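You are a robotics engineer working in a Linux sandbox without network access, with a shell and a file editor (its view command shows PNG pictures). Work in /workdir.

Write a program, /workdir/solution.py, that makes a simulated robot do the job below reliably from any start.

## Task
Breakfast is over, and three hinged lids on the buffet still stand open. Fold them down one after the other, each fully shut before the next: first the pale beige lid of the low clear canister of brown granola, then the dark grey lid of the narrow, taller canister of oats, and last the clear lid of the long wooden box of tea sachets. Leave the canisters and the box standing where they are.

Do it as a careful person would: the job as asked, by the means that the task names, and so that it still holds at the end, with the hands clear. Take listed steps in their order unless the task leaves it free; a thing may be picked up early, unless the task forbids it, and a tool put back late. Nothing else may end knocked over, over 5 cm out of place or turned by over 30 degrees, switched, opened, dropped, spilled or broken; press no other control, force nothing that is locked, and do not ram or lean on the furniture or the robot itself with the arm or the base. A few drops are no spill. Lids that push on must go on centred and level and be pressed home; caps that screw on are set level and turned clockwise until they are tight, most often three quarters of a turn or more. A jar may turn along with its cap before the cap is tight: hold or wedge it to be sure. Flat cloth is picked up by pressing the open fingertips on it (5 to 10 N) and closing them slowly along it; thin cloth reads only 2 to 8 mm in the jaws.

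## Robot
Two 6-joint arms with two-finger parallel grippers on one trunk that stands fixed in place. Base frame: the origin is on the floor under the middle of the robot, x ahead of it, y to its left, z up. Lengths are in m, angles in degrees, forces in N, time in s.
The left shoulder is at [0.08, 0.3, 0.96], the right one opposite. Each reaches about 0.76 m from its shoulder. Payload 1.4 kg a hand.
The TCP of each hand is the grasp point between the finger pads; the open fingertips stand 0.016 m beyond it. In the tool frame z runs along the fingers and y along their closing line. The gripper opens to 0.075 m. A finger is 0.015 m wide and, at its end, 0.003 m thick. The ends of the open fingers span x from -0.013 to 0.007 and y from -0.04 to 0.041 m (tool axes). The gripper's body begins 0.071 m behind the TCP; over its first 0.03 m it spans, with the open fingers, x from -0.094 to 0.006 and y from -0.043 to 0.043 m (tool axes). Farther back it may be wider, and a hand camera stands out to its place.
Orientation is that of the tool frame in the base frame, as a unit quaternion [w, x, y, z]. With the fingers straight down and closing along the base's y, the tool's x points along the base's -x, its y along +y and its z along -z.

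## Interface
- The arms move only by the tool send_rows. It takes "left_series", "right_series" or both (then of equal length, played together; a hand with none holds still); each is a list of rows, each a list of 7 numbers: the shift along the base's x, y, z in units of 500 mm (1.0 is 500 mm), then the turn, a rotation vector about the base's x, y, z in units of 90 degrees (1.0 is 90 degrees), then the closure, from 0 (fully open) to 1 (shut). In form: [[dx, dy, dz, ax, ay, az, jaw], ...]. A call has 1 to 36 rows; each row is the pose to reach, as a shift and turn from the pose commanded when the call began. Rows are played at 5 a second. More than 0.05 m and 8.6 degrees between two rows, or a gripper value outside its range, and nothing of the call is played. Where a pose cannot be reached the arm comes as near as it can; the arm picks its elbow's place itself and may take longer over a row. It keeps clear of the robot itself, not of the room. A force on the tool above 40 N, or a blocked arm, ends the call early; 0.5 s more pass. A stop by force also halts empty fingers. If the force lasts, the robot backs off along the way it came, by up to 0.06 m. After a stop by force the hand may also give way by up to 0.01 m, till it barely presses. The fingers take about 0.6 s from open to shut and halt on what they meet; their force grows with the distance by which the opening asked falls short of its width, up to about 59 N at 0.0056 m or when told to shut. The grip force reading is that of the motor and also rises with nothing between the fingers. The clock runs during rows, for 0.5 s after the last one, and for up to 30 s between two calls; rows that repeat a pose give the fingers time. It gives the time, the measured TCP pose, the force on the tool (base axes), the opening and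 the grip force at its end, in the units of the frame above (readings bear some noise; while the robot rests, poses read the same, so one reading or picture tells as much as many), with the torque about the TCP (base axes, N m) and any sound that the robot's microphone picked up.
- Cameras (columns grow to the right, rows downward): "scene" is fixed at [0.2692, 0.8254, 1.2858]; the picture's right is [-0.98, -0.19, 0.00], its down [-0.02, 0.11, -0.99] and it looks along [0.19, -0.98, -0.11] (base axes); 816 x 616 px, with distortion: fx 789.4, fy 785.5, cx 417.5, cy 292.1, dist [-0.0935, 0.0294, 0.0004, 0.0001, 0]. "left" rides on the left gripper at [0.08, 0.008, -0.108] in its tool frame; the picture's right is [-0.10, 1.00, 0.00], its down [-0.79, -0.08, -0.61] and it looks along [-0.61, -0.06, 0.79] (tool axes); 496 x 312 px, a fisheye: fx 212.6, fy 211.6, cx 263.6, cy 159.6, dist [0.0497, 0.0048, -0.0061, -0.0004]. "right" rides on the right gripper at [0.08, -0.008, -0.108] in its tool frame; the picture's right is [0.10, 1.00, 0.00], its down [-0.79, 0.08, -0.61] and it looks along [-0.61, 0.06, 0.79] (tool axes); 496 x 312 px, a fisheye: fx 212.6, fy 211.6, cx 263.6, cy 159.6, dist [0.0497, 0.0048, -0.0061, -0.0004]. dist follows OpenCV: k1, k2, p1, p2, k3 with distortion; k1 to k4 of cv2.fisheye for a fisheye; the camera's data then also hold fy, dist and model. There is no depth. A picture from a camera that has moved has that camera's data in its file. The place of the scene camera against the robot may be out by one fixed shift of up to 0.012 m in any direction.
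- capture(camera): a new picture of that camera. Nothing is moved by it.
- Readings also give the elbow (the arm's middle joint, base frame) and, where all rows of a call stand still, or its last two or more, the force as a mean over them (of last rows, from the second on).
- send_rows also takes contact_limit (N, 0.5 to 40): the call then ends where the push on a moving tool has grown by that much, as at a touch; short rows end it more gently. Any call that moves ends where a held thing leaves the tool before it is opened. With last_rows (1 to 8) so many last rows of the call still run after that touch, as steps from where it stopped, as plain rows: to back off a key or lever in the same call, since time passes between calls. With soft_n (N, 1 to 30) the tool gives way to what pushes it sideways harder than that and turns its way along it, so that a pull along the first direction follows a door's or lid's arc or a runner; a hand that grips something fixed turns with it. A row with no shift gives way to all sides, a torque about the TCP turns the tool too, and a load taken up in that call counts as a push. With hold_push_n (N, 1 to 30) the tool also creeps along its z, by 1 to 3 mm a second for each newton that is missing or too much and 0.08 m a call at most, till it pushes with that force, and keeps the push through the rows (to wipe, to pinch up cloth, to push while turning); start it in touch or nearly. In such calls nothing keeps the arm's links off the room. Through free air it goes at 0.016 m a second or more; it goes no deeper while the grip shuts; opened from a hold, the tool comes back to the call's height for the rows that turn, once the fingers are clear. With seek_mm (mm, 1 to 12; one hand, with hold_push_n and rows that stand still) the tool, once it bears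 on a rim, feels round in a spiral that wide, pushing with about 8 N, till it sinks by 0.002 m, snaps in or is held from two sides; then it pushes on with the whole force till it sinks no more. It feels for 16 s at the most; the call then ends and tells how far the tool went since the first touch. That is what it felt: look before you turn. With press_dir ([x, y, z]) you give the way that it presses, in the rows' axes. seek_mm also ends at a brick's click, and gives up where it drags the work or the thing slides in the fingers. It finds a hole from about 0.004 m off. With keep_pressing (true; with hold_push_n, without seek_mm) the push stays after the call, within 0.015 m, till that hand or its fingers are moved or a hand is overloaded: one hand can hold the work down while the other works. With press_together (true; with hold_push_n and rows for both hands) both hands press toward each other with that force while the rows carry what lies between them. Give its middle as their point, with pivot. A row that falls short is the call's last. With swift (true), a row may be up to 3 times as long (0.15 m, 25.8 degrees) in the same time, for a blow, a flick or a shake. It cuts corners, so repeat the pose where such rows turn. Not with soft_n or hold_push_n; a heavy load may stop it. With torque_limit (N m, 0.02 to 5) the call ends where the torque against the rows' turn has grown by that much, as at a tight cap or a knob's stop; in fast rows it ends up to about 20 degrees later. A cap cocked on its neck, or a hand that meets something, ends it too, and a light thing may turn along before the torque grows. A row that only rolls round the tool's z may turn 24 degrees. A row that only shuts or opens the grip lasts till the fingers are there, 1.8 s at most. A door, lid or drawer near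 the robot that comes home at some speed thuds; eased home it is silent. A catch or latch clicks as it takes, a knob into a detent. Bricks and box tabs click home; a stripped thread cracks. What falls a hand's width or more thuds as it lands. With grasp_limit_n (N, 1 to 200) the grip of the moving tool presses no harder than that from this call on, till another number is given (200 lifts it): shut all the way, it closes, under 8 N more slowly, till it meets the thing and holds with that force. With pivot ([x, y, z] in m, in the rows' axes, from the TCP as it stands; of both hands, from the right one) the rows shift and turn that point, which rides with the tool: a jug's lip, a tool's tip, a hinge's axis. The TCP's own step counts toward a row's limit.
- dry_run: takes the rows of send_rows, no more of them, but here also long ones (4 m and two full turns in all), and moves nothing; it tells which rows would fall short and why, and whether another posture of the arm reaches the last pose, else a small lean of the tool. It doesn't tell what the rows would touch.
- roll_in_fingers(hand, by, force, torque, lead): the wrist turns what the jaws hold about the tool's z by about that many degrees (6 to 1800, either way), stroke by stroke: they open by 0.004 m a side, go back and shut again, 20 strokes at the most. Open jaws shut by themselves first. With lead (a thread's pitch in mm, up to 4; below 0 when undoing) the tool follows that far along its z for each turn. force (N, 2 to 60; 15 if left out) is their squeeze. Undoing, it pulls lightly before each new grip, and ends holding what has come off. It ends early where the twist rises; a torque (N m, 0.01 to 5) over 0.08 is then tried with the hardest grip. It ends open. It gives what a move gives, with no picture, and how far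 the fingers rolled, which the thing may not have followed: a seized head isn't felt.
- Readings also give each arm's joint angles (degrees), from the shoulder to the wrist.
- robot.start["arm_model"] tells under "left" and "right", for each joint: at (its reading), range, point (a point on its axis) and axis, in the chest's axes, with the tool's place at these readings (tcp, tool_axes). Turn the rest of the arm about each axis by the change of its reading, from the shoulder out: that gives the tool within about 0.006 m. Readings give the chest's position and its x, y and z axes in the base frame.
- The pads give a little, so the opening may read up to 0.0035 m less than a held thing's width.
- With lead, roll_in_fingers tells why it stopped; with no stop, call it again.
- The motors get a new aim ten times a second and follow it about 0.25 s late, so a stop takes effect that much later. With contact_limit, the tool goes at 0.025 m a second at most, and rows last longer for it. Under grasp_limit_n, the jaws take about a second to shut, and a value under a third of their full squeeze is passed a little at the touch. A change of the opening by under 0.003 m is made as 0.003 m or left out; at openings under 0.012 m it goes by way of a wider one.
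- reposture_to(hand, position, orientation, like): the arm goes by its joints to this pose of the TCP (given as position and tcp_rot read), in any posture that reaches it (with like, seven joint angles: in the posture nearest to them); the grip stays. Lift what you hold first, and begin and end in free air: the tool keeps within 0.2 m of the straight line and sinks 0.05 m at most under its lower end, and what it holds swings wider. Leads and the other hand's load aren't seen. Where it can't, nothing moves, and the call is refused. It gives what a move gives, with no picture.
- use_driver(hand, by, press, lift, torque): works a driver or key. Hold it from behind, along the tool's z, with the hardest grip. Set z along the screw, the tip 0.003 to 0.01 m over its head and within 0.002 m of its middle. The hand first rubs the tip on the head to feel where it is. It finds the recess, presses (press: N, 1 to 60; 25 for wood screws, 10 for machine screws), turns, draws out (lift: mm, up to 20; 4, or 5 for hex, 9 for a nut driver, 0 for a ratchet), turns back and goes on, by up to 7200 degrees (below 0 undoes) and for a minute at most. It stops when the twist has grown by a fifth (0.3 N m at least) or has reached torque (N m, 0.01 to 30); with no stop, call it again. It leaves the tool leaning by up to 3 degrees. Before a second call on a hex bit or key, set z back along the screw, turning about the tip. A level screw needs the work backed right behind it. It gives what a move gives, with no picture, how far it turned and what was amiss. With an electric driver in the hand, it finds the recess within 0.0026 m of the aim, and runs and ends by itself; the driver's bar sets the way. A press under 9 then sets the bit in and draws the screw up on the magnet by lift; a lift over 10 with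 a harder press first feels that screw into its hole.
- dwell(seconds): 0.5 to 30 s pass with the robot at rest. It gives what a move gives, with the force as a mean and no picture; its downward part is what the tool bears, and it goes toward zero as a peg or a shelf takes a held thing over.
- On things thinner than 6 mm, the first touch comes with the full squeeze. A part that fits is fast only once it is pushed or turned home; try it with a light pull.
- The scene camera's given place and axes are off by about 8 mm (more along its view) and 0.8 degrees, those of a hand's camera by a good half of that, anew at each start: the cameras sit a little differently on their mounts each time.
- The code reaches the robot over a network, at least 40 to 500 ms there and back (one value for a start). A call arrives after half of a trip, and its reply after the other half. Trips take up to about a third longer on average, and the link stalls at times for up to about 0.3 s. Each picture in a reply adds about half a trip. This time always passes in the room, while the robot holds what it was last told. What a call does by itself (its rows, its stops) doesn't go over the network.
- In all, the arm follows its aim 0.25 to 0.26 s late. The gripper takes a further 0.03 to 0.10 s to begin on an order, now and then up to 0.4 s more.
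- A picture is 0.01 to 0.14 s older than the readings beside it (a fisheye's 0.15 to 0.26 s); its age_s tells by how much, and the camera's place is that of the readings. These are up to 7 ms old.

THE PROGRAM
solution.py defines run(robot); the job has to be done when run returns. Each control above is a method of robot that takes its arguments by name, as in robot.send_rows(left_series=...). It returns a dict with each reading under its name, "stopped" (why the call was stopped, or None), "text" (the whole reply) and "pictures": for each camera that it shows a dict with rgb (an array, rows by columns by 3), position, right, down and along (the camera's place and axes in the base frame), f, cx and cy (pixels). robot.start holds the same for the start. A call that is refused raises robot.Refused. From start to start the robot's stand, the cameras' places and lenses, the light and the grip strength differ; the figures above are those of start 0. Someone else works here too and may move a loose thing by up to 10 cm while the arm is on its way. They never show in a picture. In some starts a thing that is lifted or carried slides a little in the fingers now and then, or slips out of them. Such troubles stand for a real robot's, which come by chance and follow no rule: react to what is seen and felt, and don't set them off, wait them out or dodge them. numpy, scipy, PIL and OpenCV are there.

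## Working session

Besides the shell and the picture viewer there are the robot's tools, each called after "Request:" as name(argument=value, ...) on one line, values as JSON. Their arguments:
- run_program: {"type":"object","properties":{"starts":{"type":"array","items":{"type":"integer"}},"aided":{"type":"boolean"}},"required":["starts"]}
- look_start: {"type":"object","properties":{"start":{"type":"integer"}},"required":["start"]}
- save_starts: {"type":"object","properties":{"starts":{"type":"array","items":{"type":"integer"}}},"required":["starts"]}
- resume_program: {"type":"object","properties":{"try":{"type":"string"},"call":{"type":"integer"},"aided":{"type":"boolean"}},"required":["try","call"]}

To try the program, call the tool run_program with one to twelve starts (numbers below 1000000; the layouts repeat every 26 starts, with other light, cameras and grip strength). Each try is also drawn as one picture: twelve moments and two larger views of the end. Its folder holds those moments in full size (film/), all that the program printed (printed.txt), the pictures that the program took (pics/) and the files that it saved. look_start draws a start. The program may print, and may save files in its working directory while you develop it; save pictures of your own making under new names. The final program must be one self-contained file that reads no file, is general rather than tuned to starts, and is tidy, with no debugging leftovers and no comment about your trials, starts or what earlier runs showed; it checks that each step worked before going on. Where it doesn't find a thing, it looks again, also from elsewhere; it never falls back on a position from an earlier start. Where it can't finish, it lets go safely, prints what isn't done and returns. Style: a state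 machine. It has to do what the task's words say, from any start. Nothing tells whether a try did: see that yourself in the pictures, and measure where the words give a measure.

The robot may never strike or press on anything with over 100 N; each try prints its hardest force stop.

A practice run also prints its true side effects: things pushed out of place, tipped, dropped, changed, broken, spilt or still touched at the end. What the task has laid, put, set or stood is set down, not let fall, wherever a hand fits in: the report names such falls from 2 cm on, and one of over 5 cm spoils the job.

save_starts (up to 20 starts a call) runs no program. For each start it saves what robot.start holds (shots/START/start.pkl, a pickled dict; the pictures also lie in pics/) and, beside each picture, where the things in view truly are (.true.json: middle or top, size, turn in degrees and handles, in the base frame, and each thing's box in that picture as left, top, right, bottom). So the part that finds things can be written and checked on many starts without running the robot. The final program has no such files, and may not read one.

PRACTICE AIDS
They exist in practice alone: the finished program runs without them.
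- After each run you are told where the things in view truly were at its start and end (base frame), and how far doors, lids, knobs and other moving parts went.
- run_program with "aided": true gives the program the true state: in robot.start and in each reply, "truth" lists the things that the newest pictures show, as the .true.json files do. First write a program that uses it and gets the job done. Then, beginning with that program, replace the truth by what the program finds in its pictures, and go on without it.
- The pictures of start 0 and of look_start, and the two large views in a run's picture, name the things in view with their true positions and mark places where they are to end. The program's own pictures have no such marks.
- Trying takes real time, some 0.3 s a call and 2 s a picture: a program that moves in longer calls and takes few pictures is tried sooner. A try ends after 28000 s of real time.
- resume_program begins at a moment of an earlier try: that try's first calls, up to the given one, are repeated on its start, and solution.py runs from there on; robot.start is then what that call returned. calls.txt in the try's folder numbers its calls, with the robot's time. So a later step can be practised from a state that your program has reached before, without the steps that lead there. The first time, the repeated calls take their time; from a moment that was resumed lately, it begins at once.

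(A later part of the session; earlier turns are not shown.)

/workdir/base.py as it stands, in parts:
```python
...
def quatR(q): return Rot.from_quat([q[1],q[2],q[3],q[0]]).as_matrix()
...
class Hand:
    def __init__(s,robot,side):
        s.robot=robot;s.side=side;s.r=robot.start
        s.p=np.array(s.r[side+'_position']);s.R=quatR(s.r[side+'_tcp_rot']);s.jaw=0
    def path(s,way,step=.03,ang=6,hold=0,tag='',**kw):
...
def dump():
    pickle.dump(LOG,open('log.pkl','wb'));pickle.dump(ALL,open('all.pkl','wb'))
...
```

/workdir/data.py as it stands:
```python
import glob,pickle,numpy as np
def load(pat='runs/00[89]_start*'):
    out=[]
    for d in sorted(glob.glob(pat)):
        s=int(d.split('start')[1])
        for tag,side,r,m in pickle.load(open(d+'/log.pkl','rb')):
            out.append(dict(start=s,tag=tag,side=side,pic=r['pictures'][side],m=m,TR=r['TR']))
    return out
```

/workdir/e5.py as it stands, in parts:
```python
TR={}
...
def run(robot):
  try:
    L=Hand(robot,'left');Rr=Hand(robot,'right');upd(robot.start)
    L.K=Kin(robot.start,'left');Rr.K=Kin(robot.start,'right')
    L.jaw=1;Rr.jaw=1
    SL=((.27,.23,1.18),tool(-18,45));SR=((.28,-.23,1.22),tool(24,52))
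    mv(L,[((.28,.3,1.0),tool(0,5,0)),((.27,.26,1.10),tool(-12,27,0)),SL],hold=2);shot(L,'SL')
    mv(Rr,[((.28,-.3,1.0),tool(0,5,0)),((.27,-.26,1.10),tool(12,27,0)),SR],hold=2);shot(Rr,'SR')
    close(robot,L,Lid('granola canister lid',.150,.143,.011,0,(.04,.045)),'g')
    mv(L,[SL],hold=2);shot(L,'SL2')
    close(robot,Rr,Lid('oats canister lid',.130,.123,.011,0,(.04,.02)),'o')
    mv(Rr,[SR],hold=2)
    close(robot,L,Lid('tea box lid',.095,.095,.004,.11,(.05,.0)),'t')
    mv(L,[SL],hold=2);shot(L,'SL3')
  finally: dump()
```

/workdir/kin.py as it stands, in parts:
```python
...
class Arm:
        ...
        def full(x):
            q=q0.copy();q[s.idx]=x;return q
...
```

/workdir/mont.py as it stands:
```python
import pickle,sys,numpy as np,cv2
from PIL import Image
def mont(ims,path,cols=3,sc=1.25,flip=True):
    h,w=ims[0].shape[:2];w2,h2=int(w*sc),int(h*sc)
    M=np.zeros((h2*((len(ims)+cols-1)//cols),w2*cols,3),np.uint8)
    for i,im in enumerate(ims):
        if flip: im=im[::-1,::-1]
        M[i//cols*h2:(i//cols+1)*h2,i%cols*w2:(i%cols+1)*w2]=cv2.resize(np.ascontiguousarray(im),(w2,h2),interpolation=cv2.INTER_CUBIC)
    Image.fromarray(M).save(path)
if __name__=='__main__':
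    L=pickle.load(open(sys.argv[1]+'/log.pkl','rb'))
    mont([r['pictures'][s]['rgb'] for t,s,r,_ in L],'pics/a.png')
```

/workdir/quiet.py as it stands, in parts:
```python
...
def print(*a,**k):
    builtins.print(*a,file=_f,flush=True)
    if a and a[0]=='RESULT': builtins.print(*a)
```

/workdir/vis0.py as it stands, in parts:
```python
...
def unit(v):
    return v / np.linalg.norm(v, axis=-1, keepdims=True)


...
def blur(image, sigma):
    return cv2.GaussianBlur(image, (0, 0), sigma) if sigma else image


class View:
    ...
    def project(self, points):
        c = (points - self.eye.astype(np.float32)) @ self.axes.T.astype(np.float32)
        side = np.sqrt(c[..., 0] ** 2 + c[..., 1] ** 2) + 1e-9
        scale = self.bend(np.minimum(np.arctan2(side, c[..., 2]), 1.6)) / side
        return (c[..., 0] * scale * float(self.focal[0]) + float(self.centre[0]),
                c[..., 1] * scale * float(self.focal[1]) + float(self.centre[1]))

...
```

View /workdir/pics/a.png

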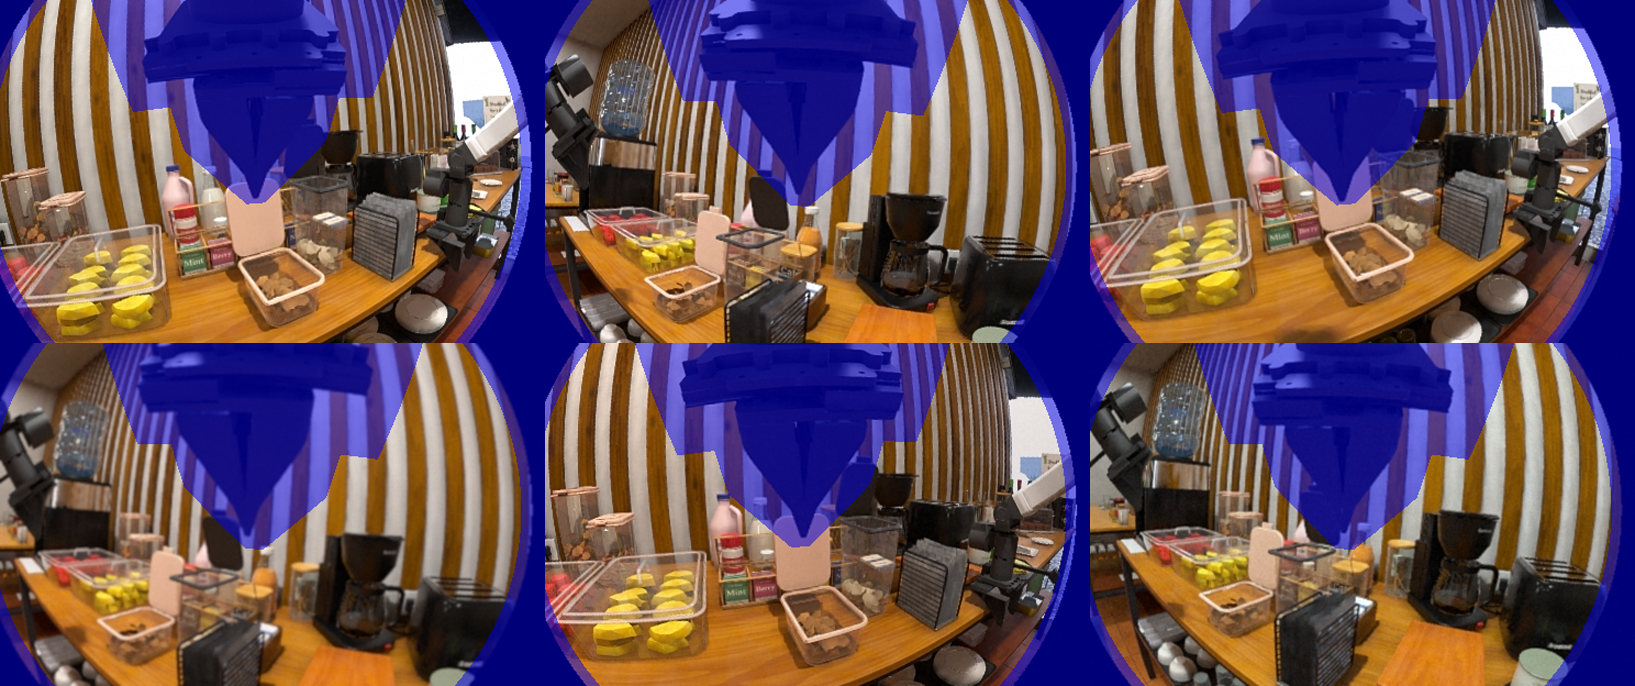

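```bash
cd /workdir; cat > t6.py <<'E'
from data import load
from mont import mont
D={(d['start'],d['tag']):d for d in load()}
ims=[D[8,t]['pic']['rgb'][0:180,110:400] for t in['glook','gnear','gdone','olook','onear','odone']]
ims+=[D[8,'tlook']['pic']['rgb'][0:180,110:400],D[9,'tnear']['pic']['rgb'][0:180,60:350],D[8,'tdone']['pic']['rgb'][0:180,60:350]]
mont(ims,'pics/a.png',sc=2.1)
E
python3 t6.py
```

```text
(no output)
```

View /workdir/pics/a.png

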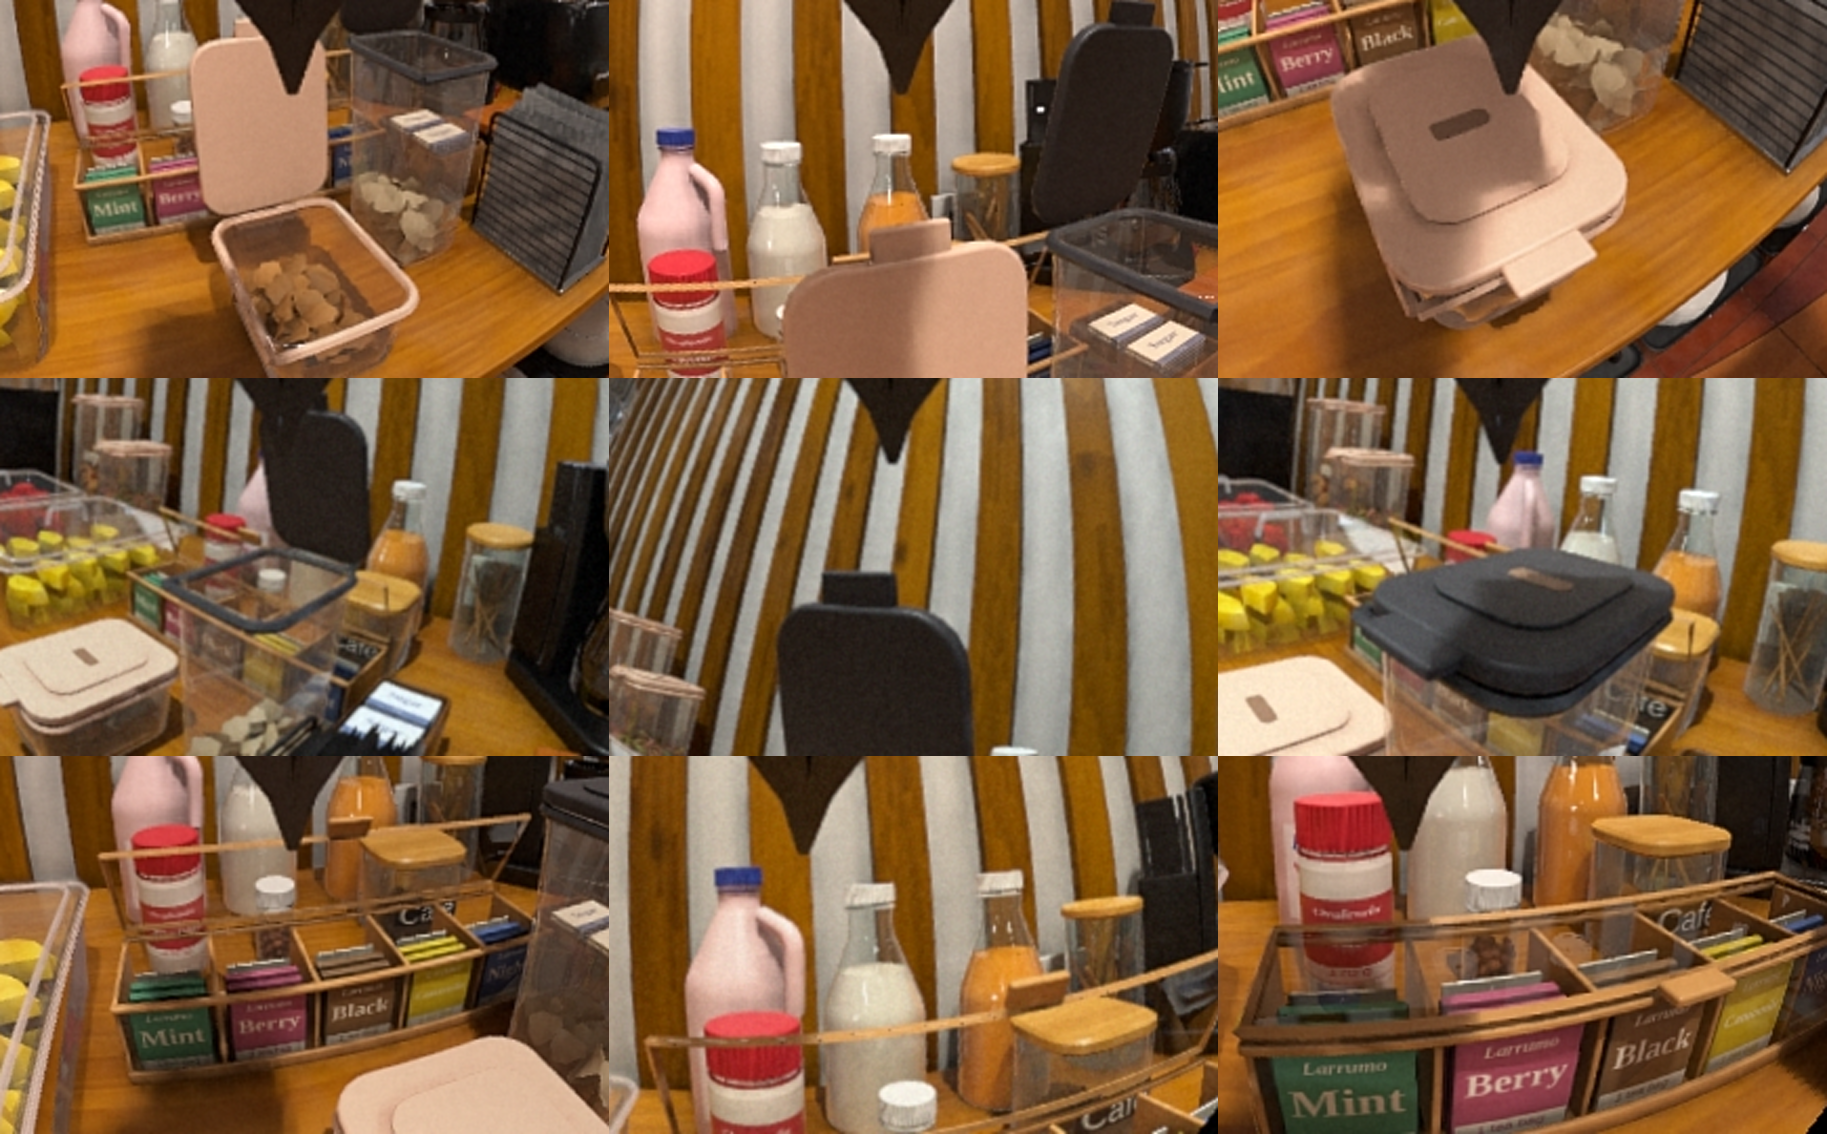

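```bash
cd /workdir; cat > vis1.py <<'E'
from vis0 import *

def rounded(near, far, half, corner, z):
    arc = np.linspace(0, np.pi / 2, 4)
    loop = []
    for k, (x, y) in enumerate([(-near - corner, half - corner), (-far + corner, half - corner),
                                (-far + corner, corner - half), (-near - corner, corner - half)]):
        a = arc + k * np.pi / 2
        loop += list(zip(x + corner * np.cos(a), y + corner * np.sin(a), np.full(4, z)))
    return loop + loop[:1]

class Shape:
    def __init__(self):
        self.lines = []; self.spots = []
    def edge(self, path, on_lid, radius=0.0, step=0.008):
        for a, b in zip(np.array(path[:-1]), np.array(path[1:])):
            n = max(1, round(np.linalg.norm(b - a) / step))
            for k in range(n):
                self.lines.append([*(a + (b - a) * (k + 0.5) / n), *unit(b - a), on_lid, radius])
    def bar(self, path, on_lid, radius, step=0.012):
        self.edge(path, on_lid, radius, step); self.edge(path, on_lid, -radius, step)

def place(poses, local, on_lid, shift=True):
    poses = poses.astype(np.float32)[:, None, :]
    x, y, z = local.astype(np.float32).T
    c = np.where(on_lid, np.cos(poses[..., 4]), np.float32(1)); s = np.where(on_lid, np.sin(poses[..., 4]), np.float32(0))
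    x, z = c * x + s * z, c * z - s * x
    c, s = np.cos(poses[..., 3]), np.sin(poses[..., 3])
    out = np.stack([c * x - s * y, s * x + c * y, z], -1)
    return out + poses[..., :3] if shift else out

def outline(view, shape, poses):
    L = np.array(shape.lines); lid = L[:, 6] > 0
    mid = place(poses, L[:, :3], lid); along = place(poses, L[:, 3:6], lid, False)
    mid = mid + unit(np.cross(along, mid - view.eye.astype(np.float32))) * L[:, 7:8].astype(np.float32)
    u, v = view.project(mid); u2, v2 = view.project(mid + 0.002 * along)
    return u, v, u2 - u, v2 - v

def edge_scores(view, shape, poses, sigma):
    u, v, du, dv = outline(view, shape, poses)
    if not hasattr(view,'cache'): view.cache={}
    if sigma not in view.cache: view.cache[sigma]=blur(view.edges, sigma).astype(np.float32)
    f = cv2.remap(view.cache[sigma], u, v, cv2.INTER_LINEAR)
    return (f[..., 0] * (dv * dv - du * du) - f[..., 1] * 2 * du * dv) / (du * du + dv * dv + 1e-9)

def canister(p, shut):
    s = Shape()
    r = p['th'] / 2; zc = p['z0'] + r
    sign = 1 if not shut else -1
    s.edge(rounded(p['n'] + r, p['f'] - r, p['h'] - r, p['c'] - r, zc), True, sign * r)
    t = p['tabh']
    s.edge([(-p['f'], t, p['tabz']), (-p['tab'], t, p['tabz']), (-p['tab'], -t, p['tabz']), (-p['f'], -t, p['tabz'])], True, sign*p['tabr'], 0.005)
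    if shut:
        s.edge(rounded(p['fn'], p['ff'], p['fh'], p['fc'], p['fz']), True, 0, 0.012)
    else:
        s.bar(rounded(p['rn'], p['rf'], p['rh'], p['rc'], p['rz']), False, p['rr'])
    return s

def teabox(p, shut):
    s = Shape(); h, f, n, r = p['h'], p['f'], p['n'], p['r']
    s.bar([(-p['ln'], p['lh'], p['lz']), (-p['lf'], p['lh'], p['lz']), (-p['lf'], -p['lh'], p['lz']), (-p['ln'], -p['lh'], p['lz']), (-p['ln'], p['lh'], p['lz'])], True, p['lr'], .016)
    t = p['tabh']
    s.edge([(-p['tabn'], t, p['tabz']), (-p['tab'], t, p['tabz']), (-p['tab'], -t, p['tabz']), (-p['tabn'], -t, p['tabz']), (-p['tabn'], t, p['tabz'])], True, (-1 if shut else 1)*p['tabr'], 0.005)
    s.bar([(-f, h, p['tz']), (-f, -h, p['tz'])], False, r, .02)
    s.bar([(-f, h, p['bz']), (-f, -h, p['bz'])], False, p['br'], .02)
    for y in np.linspace(-h, h, 6):
        s.bar([(-n, y, p['dz']), (-f, y, p['dz']), (-f, y, p['bz'])], False, p['dr'], .02)
    return s

PAR = dict(
 g=dict(th=.009, z0=.0, n=.001, f=.145, h=.0545, c=.022, tab=.16, tabh=.018, tabz=.005, tabr=.002, fn=.025, ff=.12, fh=.037, fc=.018, fz=.012, rn=.003, rf=.143, rh=.0525, rc=.02, rz=-.003, rr=.003),
 o=dict(th=.009, z0=.0, n=.001, f=.125, h=.0445, c=.02, tab=.14, tabh=.018, tabz=.005, tabr=.002, fn=.022, ff=.104, fh=.03, fc=.015, fz=.012, rn=.003, rf=.123, rh=.0425, rc=.018, rz=-.003, rr=.003),
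 t=dict(h=.171, f=.09, n=.003, r=.002, ln=.003, lf=.09, lh=.171, lz=.001, lr=.002, tabn=.09, tab=.106, tabh=.016, tabz=.001, tabr=.002, tz=-.005, bz=-.076, br=.002, dz=-.006, dr=.0015))
BUILD = dict(g=canister, o=canister, t=teabox)
NAME = dict(g='granola canister lid', o='oats canister lid', t='tea box lid')
def truepose(TR, k):
    t = TR[NAME[k]]
    return np.array([*t['pivot'], np.arctan2(-t['axis'][0], t['axis'][1]), np.radians(t['now'])])

def search(fn, centre, span, rng, n=1500, stages=((4, 200, 8), (2, 80, 14), (1, 40, 20), (0, 30, 20))):
    P = centre + span * rng.uniform(-1, 1, (n, len(centre))); P[0] = centre
    for sigma, keep, rounds in stages:
        S = fn(P, sigma); o = np.argsort(-S)[:keep]; P, S = P[o], S[o]
        for _ in range(rounds):
            a, b = rng.integers(len(P), size=(2, len(P)))
            T = P + rng.uniform(0, .8, (len(P), 1)) * (P[a] - P[b]) + rng.uniform(0, .6, (len(P), 1)) * (P[S.argmax()] - P) + rng.normal(size=P.shape) * span * .008 * (sigma + .5)
            T = np.clip(T, centre - span, centre + span)
            s = fn(T, sigma); m = s > S; P[m], S[m] = T[m], s[m]
    return P[S.argmax()], S.max()

def draw(view, shape, pose, sc=3):
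    im = cv2.resize(view.rgb.astype(np.uint8), None, fx=sc, fy=sc, interpolation=cv2.INTER_CUBIC)
    u, v, du, dv = [a[0] for a in outline(view, shape, pose[None])]
    for x, y in zip(u, v): cv2.circle(im, (int(round((x + .5) * sc - .5)), int(round((y + .5) * sc - .5))), 1, (0, 255, 0), -1)
    return im
E
cat > fit1.py <<'E'
from vis1 import *
from data import load
from base import quatR
from mont import mont
import pickle,sys,time
np.set_printoptions(precision=1,suppress=True,linewidth=200)
D=load();rng=np.random.default_rng(0);out=[]
t0=time.time()
for d in D:
    k=d['tag'][0]
    if k not in 'got': continue
    s=d['side'];v=View(d['pic'],np.array(d['m'][s+'_position']),quatR(d['m'][s+'_tcp_rot']))
    tp=truepose(d['TR'],k);shut=tp[4]<.5
    sh=BUILD[k](PAR[k],shut)
    p,sc=search(lambda P,sg:edge_scores(v,sh,P,sg).mean(1),tp,np.array([.03,.04,.025,.15,0]),rng)
    out.append((d['start'],d['tag'],p,tp,sc))
pickle.dump(out,open('poses.pkl','wb'))
print(time.time()-t0)
for k in 'got':
  for s in (0,21,8,7):
    print(k,s,' | '.join(f"{t[1:3]} {((p-tp)[:3]*1000).round().astype(int)} {np.degrees(p[3]-tp[3]):.0f} {sc:.2f}" for st,t,p,tp,sc in out if st==s and t[0]==k))
E
python3 fit1.py
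```

```text
33.35663676261902
g 0 lo [-3  8  5] 1 0.79 | ne [ 4 -1 -1] -6 0.15 | ho [ 11 -26   0] 8 0.19 | up [-8  8  1] 4 0.49 | do [-7  8  3] 3 0.53 | ba [-4 10  9] 2 0.65
g 21 lo [-6  0 -1] -0 0.74 | ne [-1 -1  2] -3 0.19 | ho [ 6  3 10] -1 0.18 | up [-14  -1  -1] -0 0.51 | do [-14   0   1] -0 0.51 | ba [-7  7  4] 2 0.68
g 8 lo [ -5 -11   3] -4 0.79 | ne [ 9 -7 -3] -5 0.18 | ho [-2  4  0] -4 0.18 | up [-5 -9  6] -3 0.50 | do [-5 -8  7] -3 0.53 | ba [-5 -8  7] -2 0.72
g 7 lo [ 2 -4 -6] -2 0.83 | ne [ 24  -2 -11] -9 0.16 | ho [ 24 -10  -8] -9 0.16 | up [-3 -1 -4] 0 0.64 | do [-1 -1 -5] 0 0.65 | ba [ 3  1 -3] -0 0.70
o 0 lo [-6 -3  7] -1 0.63 | ne [-4 15 17] 5 0.27 | ho [-8 40 24] -8 0.18 | up [-12   3  13] -2 0.74 | do [-4 10 11] -2 0.63 | ba [7 2 4] -5 0.74
o 21 lo [-7 -7 -3] -0 0.72 | ne [ 25  16 -11] 9 0.19 | ho [-30   4  23] -9 0.13 | up [-5 -6  0] 0 0.73 | do [-7 -7  0] 1 0.46 | ba [ 9  1 -6] -0 0.69
o 8 lo [ 2 -2  4] -2 0.67 | ne [23 22 16] 7 0.28 | ho [-30  15  21] -8 0.15 | up [-4  2 11] 1 0.67 | do [-18  -6  15] -1 0.59 | ba [17  5  2] -3 0.72
o 7 lo [  1 -11  -7] -1 0.78 | ne [26 12 -5] 9 0.21 | ho [-29  33  20] -9 0.16 | up [-5 -7 -1] 0 0.58 | do [ 9 -6 -5] -2 0.50 | ba [ 11 -14  -6] -5 0.67
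t 0 lo [ 7 11 -1] 2 0.58 | ne [2 0 1] 0 0.41 | ho [1 1 2] 1 0.25 | up [4 5 2] 2 0.67 | do [4 3 2] 1 0.69 | ba [7 7 0] 1 0.63
t 21 lo [11  6 -2] 0 0.57 | ne [2 2 4] 1 0.51 | ho [15  7 13] 1 0.42 | up [13  7  6] 1 0.70 | do [15  8  5] 1 0.71 | ba [12  7 -1] 1 0.62
t 8 lo [  0 -11  -1] -3 0.67 | ne [ 5 -5 -2] -2 0.37 | ho [ 1 -1  0] -0 0.24 | up [-4 -8  0] -2 0.71 | do [-4 -8  1] -2 0.71 | ba [ -1 -14   1] -3 0.66
t 7 lo [ 12  -4 -15] -1 0.68 | ne [15  0 -8] 3 0.29 | ho [ 28 -14  -7] 5 0.20 | up [ 13  -5 -11] 0 0.64 | do [ 12  -4 -10] 0 0.64 | ba [ 12  -7 -13] -1 0.67
```

```bash
cd /workdir; cat > fit2.py <<'E'
from vis1 import *
from data import load
from base import quatR
from mont import mont
import pickle,sys,time,copy
np.set_printoptions(precision=1,suppress=True,linewidth=200)
D=load();rng=np.random.default_rng(0)
po={(s,t):(p,tp) for s,t,p,tp,sc in pickle.load(open('poses.pkl','rb'))}
ims=[]
for k in 'got':
    V=[]
    for d in D:
        if d['tag'] in (k+'look',k+'up',k+'done',k+'back'):
            s=d['side'];v=View(d['pic'],np.array(d['m'][s+'_position']),quatR(d['m'][s+'_tcp_rot']))
            p,tp=po[d['start'],d['tag']];V.append([v,p.copy(),tp,d['tag'],d['start']])
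    par=dict(PAR[k]);fixed={'g':('rh','rf'),'o':('rh','rf'),'t':('h','f','tz')}[k]
    def total(par):
        sh={b:BUILD[k](par,b) for b in(0,1)}
        return np.mean([edge_scores(v,sh[int(p[4]<.5)],p[None],0.7).mean()*(3 if p[4]>.5 else 1) for v,p,*_ in V])
    for it in range(5):
        best=total(par)
        for key in par:
            if key in fixed: continue
            base=par[key]
            for dl in ([-.006,-.004,-.002,-.001,.001,.002,.004,.006] if it<2 else [-.001,-.0005,.0005,.001]):
                q=dict(par);q[key]=base+dl
                if key in('rr','r','lr','br','dr','th') and q[key]<.001: continue
                t=total(q)
                if t>best: best=t;par=q
        sh={b:BUILD[k](par,b) for b in(0,1)}
        for e in V:
            v,p=e[:2]
            e[1],sc=search(lambda P,sg:edge_scores(v,sh[int(p[4]<.5)],P,sg).mean(1),p,np.array([.012,.012,.008,.06,0]),rng,n=300,stages=((1.5,40,12),(0.7,30,20)))
    print(k,round(best,3),{a:round(b,4) for a,b in par.items()})
    for tag in('look','up','done','back'):
        E=np.array([(e[1]-e[2])[:4]*[1000,1000,1000,57.3] for e in V if e[3]==k+tag]);print('   ',tag,E.mean(0),E.std(0))
    PAR[k]=par
    for e in V:
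        if e[4]==8 and e[3] in(k+'look',k+'up'): ims.append(draw(e[0],sh[int(e[1][4]<.5)],e[1])[:190*3,(110 if k!='t' else 70)*3:(400 if k!='t' else 360)*3])
        po[e[4],e[3]]=(e[1],e[2])
pickle.dump((PAR,po),open('par.pkl','wb'))
mont([ims[i] for i in(0,2,4,1,3,5)],'pics/a.png',sc=.72)
E
time python3 fit2.py
```

```text
g 1.111 {'th': 0.009, 'z0': 0.0, 'n': 0.002, 'f': 0.145, 'h': 0.0555, 'c': 0.022, 'tab': 0.157, 'tabh': 0.015, 'tabz': 0.003, 'tabr': 0.002, 'fn': 0.0285, 'ff': 0.126, 'fh': 0.0365, 'fc': 0.0285, 'fz': 0.009, 'rn': 0.004, 'rf': 0.143, 'rh': 0.0525, 'rc': 0.018, 'rz': -0.003, 'rr': 0.004}
    look [-0.6 -1.5 -0.5 -1.2] [5.4 7.1 4.7 1.6]
    up [-4.7  0.2  1.   0.2] [5.8 6.8 5.1 2.5]
    done [-4.4  0.7  2.3  0.2] [5.5 6.5 5.  2.2]
    back [-0.9  2.9  5.   0.2] [6.1 7.4 4.9 1.8]
o 1.019 {'th': 0.009, 'z0': 0.0, 'n': 0.002, 'f': 0.123, 'h': 0.0445, 'c': 0.02, 'tab': 0.14, 'tabh': 0.0145, 'tabz': 0.0045, 'tabr': 0.002, 'fn': 0.0145, 'ff': 0.1095, 'fh': 0.0325, 'fc': 0.023, 'fz': 0.012, 'rn': 0.004, 'rf': 0.123, 'rh': 0.0425, 'rc': 0.02, 'rz': -0.003, 'rr': 0.003}
    look [-3.5 -5.4  0.3 -0.5] [6.4 4.9 4.6 1. ]
    up [ 3.9  2.1  1.1 -0.4] [12.6  7.6  5.8  2. ]
    done [ 0.5  0.1  3.5 -1.1] [9.4 7.4 6.2 1.1]
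    back [10.2  0.8 -1.6 -1.1] [6.6 6.3 4.  1.4]
t 0.961 {'h': 0.171, 'f': 0.09, 'n': 0.015, 'r': 0.003, 'ln': 0.003, 'lf': 0.09, 'lh': 0.172, 'lz': 0.001, 'lr': 0.002, 'tabn': 0.094, 'tab': 0.1, 'tabh': 0.009, 'tabz': -0.0005, 'tabr': 0.004, 'tz': -0.005, 'bz': -0.071, 'br': 0.0025, 'dz': -0.006, 'dr': 0.001}
    look [ 7.7 -0.8 -4.4 -0.4] [6.  8.4 4.8 1.6]
    up [ 4.8 -1.4 -1.2 -0. ] [7.3 5.4 4.5 1.4]
    done [ 5.  -1.7 -1.5 -0.1] [7.5 4.8 4.6 1.3]
    back [ 6.2 -2.3 -2.8 -0.3] [6.1 8.7 5.  1.5]
real	0m50.252s
user	0m49.544s
sys	0m0.796s
```

View /workdir/pics/a.png

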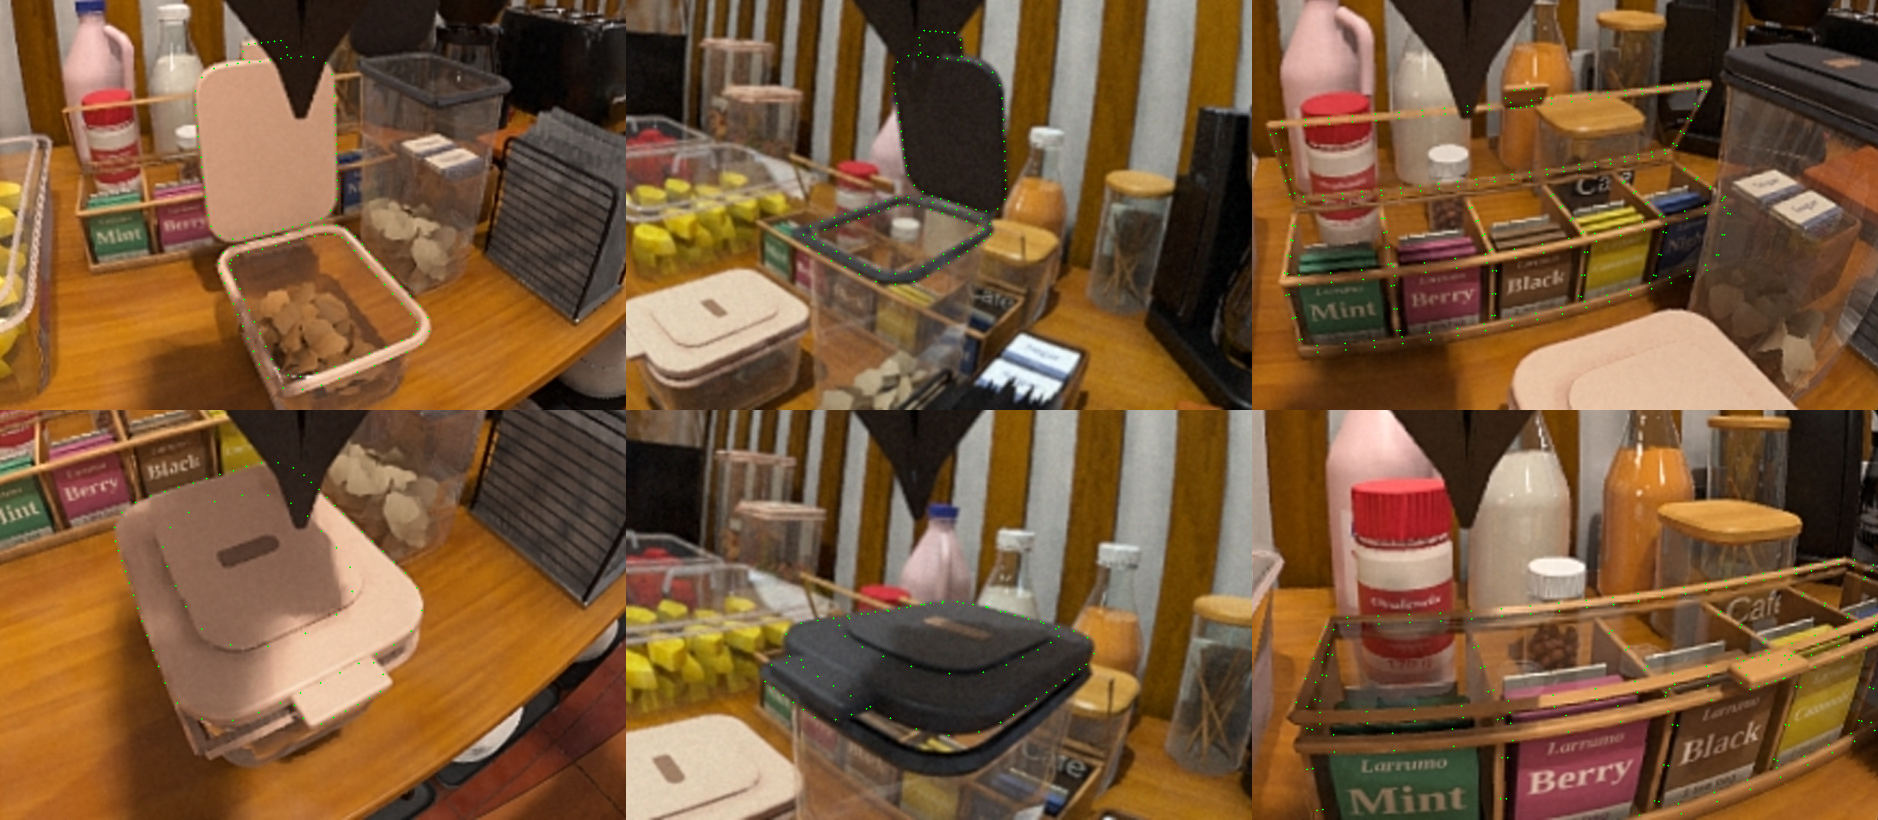

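```bash
cd /workdir && ls && cat base.py && cat e5.py && cat quiet.py
```

```text
base.py
data.py
e1.py
e2.py
e3.py
e4.py
e5.py
fit1.py
fit2.py
kin.py
mont.py
par.pkl
pics
poses.pkl
quiet.py
runs
shots
sm.py
solution.py
start0
t1.py
t2.py
t3.py
t4.py
t5.py
t6.py
tab.py
vis0.py
vis1.py
import numpy as np, pickle, cv2
from scipy.spatial.transform import Rotation as Rot
DOWN=np.array([[-1.,0,0],[0,1,0],[0,0,-1]])
def tool(yaw=0,tilt=0,roll=0):
    return Rot.from_euler('z',yaw,degrees=True).as_matrix()@Rot.from_euler('y',-tilt,degrees=True).as_matrix()@DOWN@Rot.from_euler('z',roll,degrees=True).as_matrix()
def quatR(q): return Rot.from_quat([q[1],q[2],q[3],q[0]]).as_matrix()
LOG=[];ALL=[]
def lids(r):
    T=r.get('truth')
    if not T: return ''
    if isinstance(T,dict): T=T.get('things',T)
    o=[]
    for t in T:
        if 'now' in t: o.append(f"{t['name'][:4]}={t['now']}")
        if t['name']=='granola canister': o.append(f"can={t['centre']} {t['yaw']} {t['tilt']}")
    return ' '.join(o)
class Hand:
    def __init__(s,robot,side):
        s.robot=robot;s.side=side;s.r=robot.start
        s.p=np.array(s.r[side+'_position']);s.R=quatR(s.r[side+'_tcp_rot']);s.jaw=0
    def path(s,way,step=.03,ang=6,hold=0,tag='',**kw):
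        poses=[];p,R=s.p,s.R
        for (p1,R1) in way:
            p1=np.array(p1,float);rv=Rot.from_matrix(R1@R.T).as_rotvec()
            n=max(1,int(np.ceil(max(np.linalg.norm(p1-p)/step,np.degrees(np.linalg.norm(rv))/ang))))
            for i in range(1,n+1): poses.append((p+(p1-p)*i/n,Rot.from_rotvec(rv*i/n).as_matrix()@R))
            p,R=p1,R1
        poses+=[poses[-1]]*hold
        while poses:
            ch,poses=poses[:36],poses[36:]
            rows=[[*((a-s.p)/.5),*(Rot.from_matrix(b@s.R.T).as_rotvec()/(np.pi/2)),s.jaw] for a,b in ch]
            r=s.robot.send_rows(**{s.side+'_series':[[float(x) for x in w] for w in rows]},**kw)
            s.r=r;s.p,s.R=ch[-1];ALL.append((tag,s.side,s.p.copy(),s.R.copy(),{k:v for k,v in r.items() if k!='pictures'}))
            m=np.array(r[s.side+'_position']);mR=quatR(r[s.side+'_tcp_rot'])
            print(tag,s.side,'t',r['time_s'],'cmd',s.p.round(3),'err',((m-s.p)*1000).round(1),np.degrees(Rot.from_matrix(mR@s.R.T).as_rotvec()).round(1),'F',r[s.side+'_force'],r['stopped'],r.get('sound',''),lids(r))
            if r['stopped']:
                print(r['text']);s.p,s.R=m,mR;break
        return r
    def shot(s,tag):
        r=s.robot.capture(camera=s.side)
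        LOG.append((tag,s.side,r,s.r))
        return r
def dump():
    pickle.dump(LOG,open('log.pkl','wb'));pickle.dump(ALL,open('all.pkl','wb'))
def rodr(v):
    return cv2.Rodrigues(np.asarray(v,float))[0]
class Kin:
    def __init__(s, start, side):
        m=start['arm_model'][side];c=np.array(start['chest position'])
        ax=np.array(m['axis']);k=np.linalg.norm(ax,axis=1)>.5
        s.k=k;s.at=np.radians(m['at'])[k];s.rng=np.radians(m['range'])[k];s.pt=np.array(m['point'])[k]+c;s.ax=ax[k]/np.linalg.norm(ax[k],axis=1)[:,None]
        s.tcp=np.array(m['tcp'])+c;s.R=Rot.from_matrix(np.array(m['tool_axes']).T).as_matrix()
    def fk(s,q):
        R=np.eye(3);t=np.zeros(3);P=[];A=[]
        for i in range(6):
            P.append(R@s.pt[i]+t);A.append(R@s.ax[i])
            r=rodr(s.ax[i]*(q[i]-s.at[i]));t=t+R@(s.pt[i]-r@s.pt[i]);R=R@r
        return R@s.tcp+t,R@s.R,np.array(P),np.array(A)
    def ik(s,p,R,q=None):
        q=s.at.copy() if q is None else q.copy()
        lo,hi=s.rng.T;lo=lo+np.radians(2);hi=hi-np.radians(2);lo[2]=np.radians(24)
        for it in range(30):
            a,b,P,A=s.fk(q)
            e=np.r_[p-a,.2*cv2.Rodrigues(R@b.T)[0].ravel()]
            if np.linalg.norm(e)<3e-4: return q
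            J=np.vstack([np.cross(A,a-P).T,.2*A.T])
            d=np.linalg.solve(J.T@J+1e-5*np.eye(6),J.T@e)
            q=np.clip(q+d*min(1,.5/np.abs(d).max()),lo,hi)
        return None
TR={}
def upd(r):
    for t in r['truth']: TR[t['name']]=t
UP=np.array([0,0,1.])
class Lid:
    def __init__(s,name,Ln,front,th,dy,mid):
        s.name=name;s.L=Ln;s.front=front;s.th=th;s.dy=dy;s.mid=mid
    def get(s):
        t=TR[s.name];s.P=np.array(t['pivot']);s.h=np.array(t['axis'],float);s.h/=np.linalg.norm(s.h);s.f=np.cross(UP,s.h);s.a=t['now']
    def un(s,a):
        a=np.radians(a);return s.f*np.cos(a)+UP*np.sin(a),-s.f*np.sin(a)+UP*np.cos(a)
def heading(H,p): return np.degrees(np.arctan2(p[1]-H.K.pt[0][1],p[0]-H.K.pt[0][0]))
def contact(H,B,a,lift=0,mint=12):
    u,n=B.un(a);w=np.interp(a,[12,45],[0,1])
    E=B.P+(B.front+w*(B.L-B.front))*u+B.th*n+B.h*B.dy+UP*lift
    d=.02+.012*w
    for t in np.arange(mint,110,1.):
        R=tool(heading(H,E),t);z=R[:,2]
        k=np.clip(z@n/.3+.5,0,1)
        p=E+d*(k*z-(1-k)*u)-R[:,0]*.007-.016*z
        if H.K.ik(p,R) is not None: return p,R
    raise Exception('reach')
def lookpose(H,X,D,v0,off=18):
    y=heading(H,X)
    for v in range(v0,110,2):
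        R=tool(y,v-off);c=X-D*tool(y,v)[:,2];p=c-R@[.08,0,-.108]
        if H.K.ik(p,R) is not None: return p,R
def mv(H,way,**k):
    r=H.path(way,**k);upd(r)
    x=[l for l in r['text'].split('\n') if 'heard' in l or 'reach' in l]
    if x: print('      ',x)
    return r
def shot(H,tag):
    r=H.shot(tag);upd(r);r['TR']=dict(TR)
def close(robot,H,B,k):
    B.get()
    look=lookpose(H,B.P+B.f*B.mid[0]+UP*B.mid[1]+B.h*B.dy*.5,.33,56)
    mv(H,[look],hold=2,tag='look');shot(H,k+'look');B.get()
    p,R=contact(H,B,B.a+8,lift=.04)
    mv(H,[(p-R[:,2]*.10+UP*.0,R)] if H.K.ik(p-R[:,2]*.10,R) is not None else [look],hold=2,tag='near');shot(H,k+'near')
    mv(H,[(p,R)],hold=2,tag='hover');shot(H,k+'hover');B.get()
    way=[contact(H,B,a) for a in np.linspace(B.a+13,3,16)]
    mv(H,way,step=.01,hold=2,tag='fold')
    p,R=contact(H,B,0,lift=.07)
    mv(H,[(p,R)],hold=2,tag='up');shot(H,k+'up');B.get()
    mv(H,[contact(H,B,0,lift=.02),contact(H,B,0,lift=-.006)],step=.008,hold=2,tag='touch')
    q0=np.radians(H.r[H.side+'_joint angles'])[H.K.k]
    a,b,PP,A=H.K.fk(q0);tip=a+b[:,2]*.016
    off=np.array(H.r[H.side+'_position'])-a
    Jv=np.cross(A,tip-PP);KP=np.array([80,80,80,10,10,10.]);fs=[]
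    print('q0',np.degrees(q0).round(0),'tip',tip.round(4))
    for F in range(4,40,2):
        q=q0+Jv@np.array([0,0,-F])/KP
        if np.degrees(q[3])>86: print('J5 limit');break
        p,R=H.K.fk(q)[:2];fs.append((p+off,R))
        r=mv(H,[(p+off,R)],step=.01,hold=2,tag=f'F={F}')
        if r['stopped'] or 'click' in r['text']: break
    print('RESULT',k,F,r.get(H.side+'_mean force'),'click' in r['text'],TR[B.name]['now'],((np.array(r[H.side+'_position'])-a-off)*1000).round(1))
    mv(H,fs[::-2]+[(a+off,b),contact(H,B,0,lift=.07)],hold=2,tag='release');shot(H,k+'done')
    mv(H,[look],hold=2,tag='back');shot(H,k+'back')
def run(robot):
  try:
    L=Hand(robot,'left');Rr=Hand(robot,'right');upd(robot.start)
    L.K=Kin(robot.start,'left');Rr.K=Kin(robot.start,'right')
    L.jaw=1;Rr.jaw=1
    SL=((.27,.23,1.18),tool(-18,45));SR=((.28,-.23,1.22),tool(24,52))
    mv(L,[((.28,.3,1.0),tool(0,5,0)),((.27,.26,1.10),tool(-12,27,0)),SL],hold=2);shot(L,'SL')
    mv(Rr,[((.28,-.3,1.0),tool(0,5,0)),((.27,-.26,1.10),tool(12,27,0)),SR],hold=2);shot(Rr,'SR')
    close(robot,L,Lid('granola canister lid',.150,.143,.011,0,(.04,.045)),'g')
    mv(L,[SL],hold=2);shot(L,'SL2')
    close(robot,Rr,Lid('oats canister lid',.130,.123,.011,0,(.04,.02)),'o')
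    mv(Rr,[SR],hold=2)
    close(robot,L,Lid('tea box lid',.095,.095,.004,.11,(.05,.0)),'t')
    mv(L,[SL],hold=2);shot(L,'SL3')
  finally: dump()
import builtins
_f=open('out.txt','w')
def print(*a,**k):
    builtins.print(*a,file=_f,flush=True)
    if a and a[0]=='RESULT': builtins.print(*a)
```

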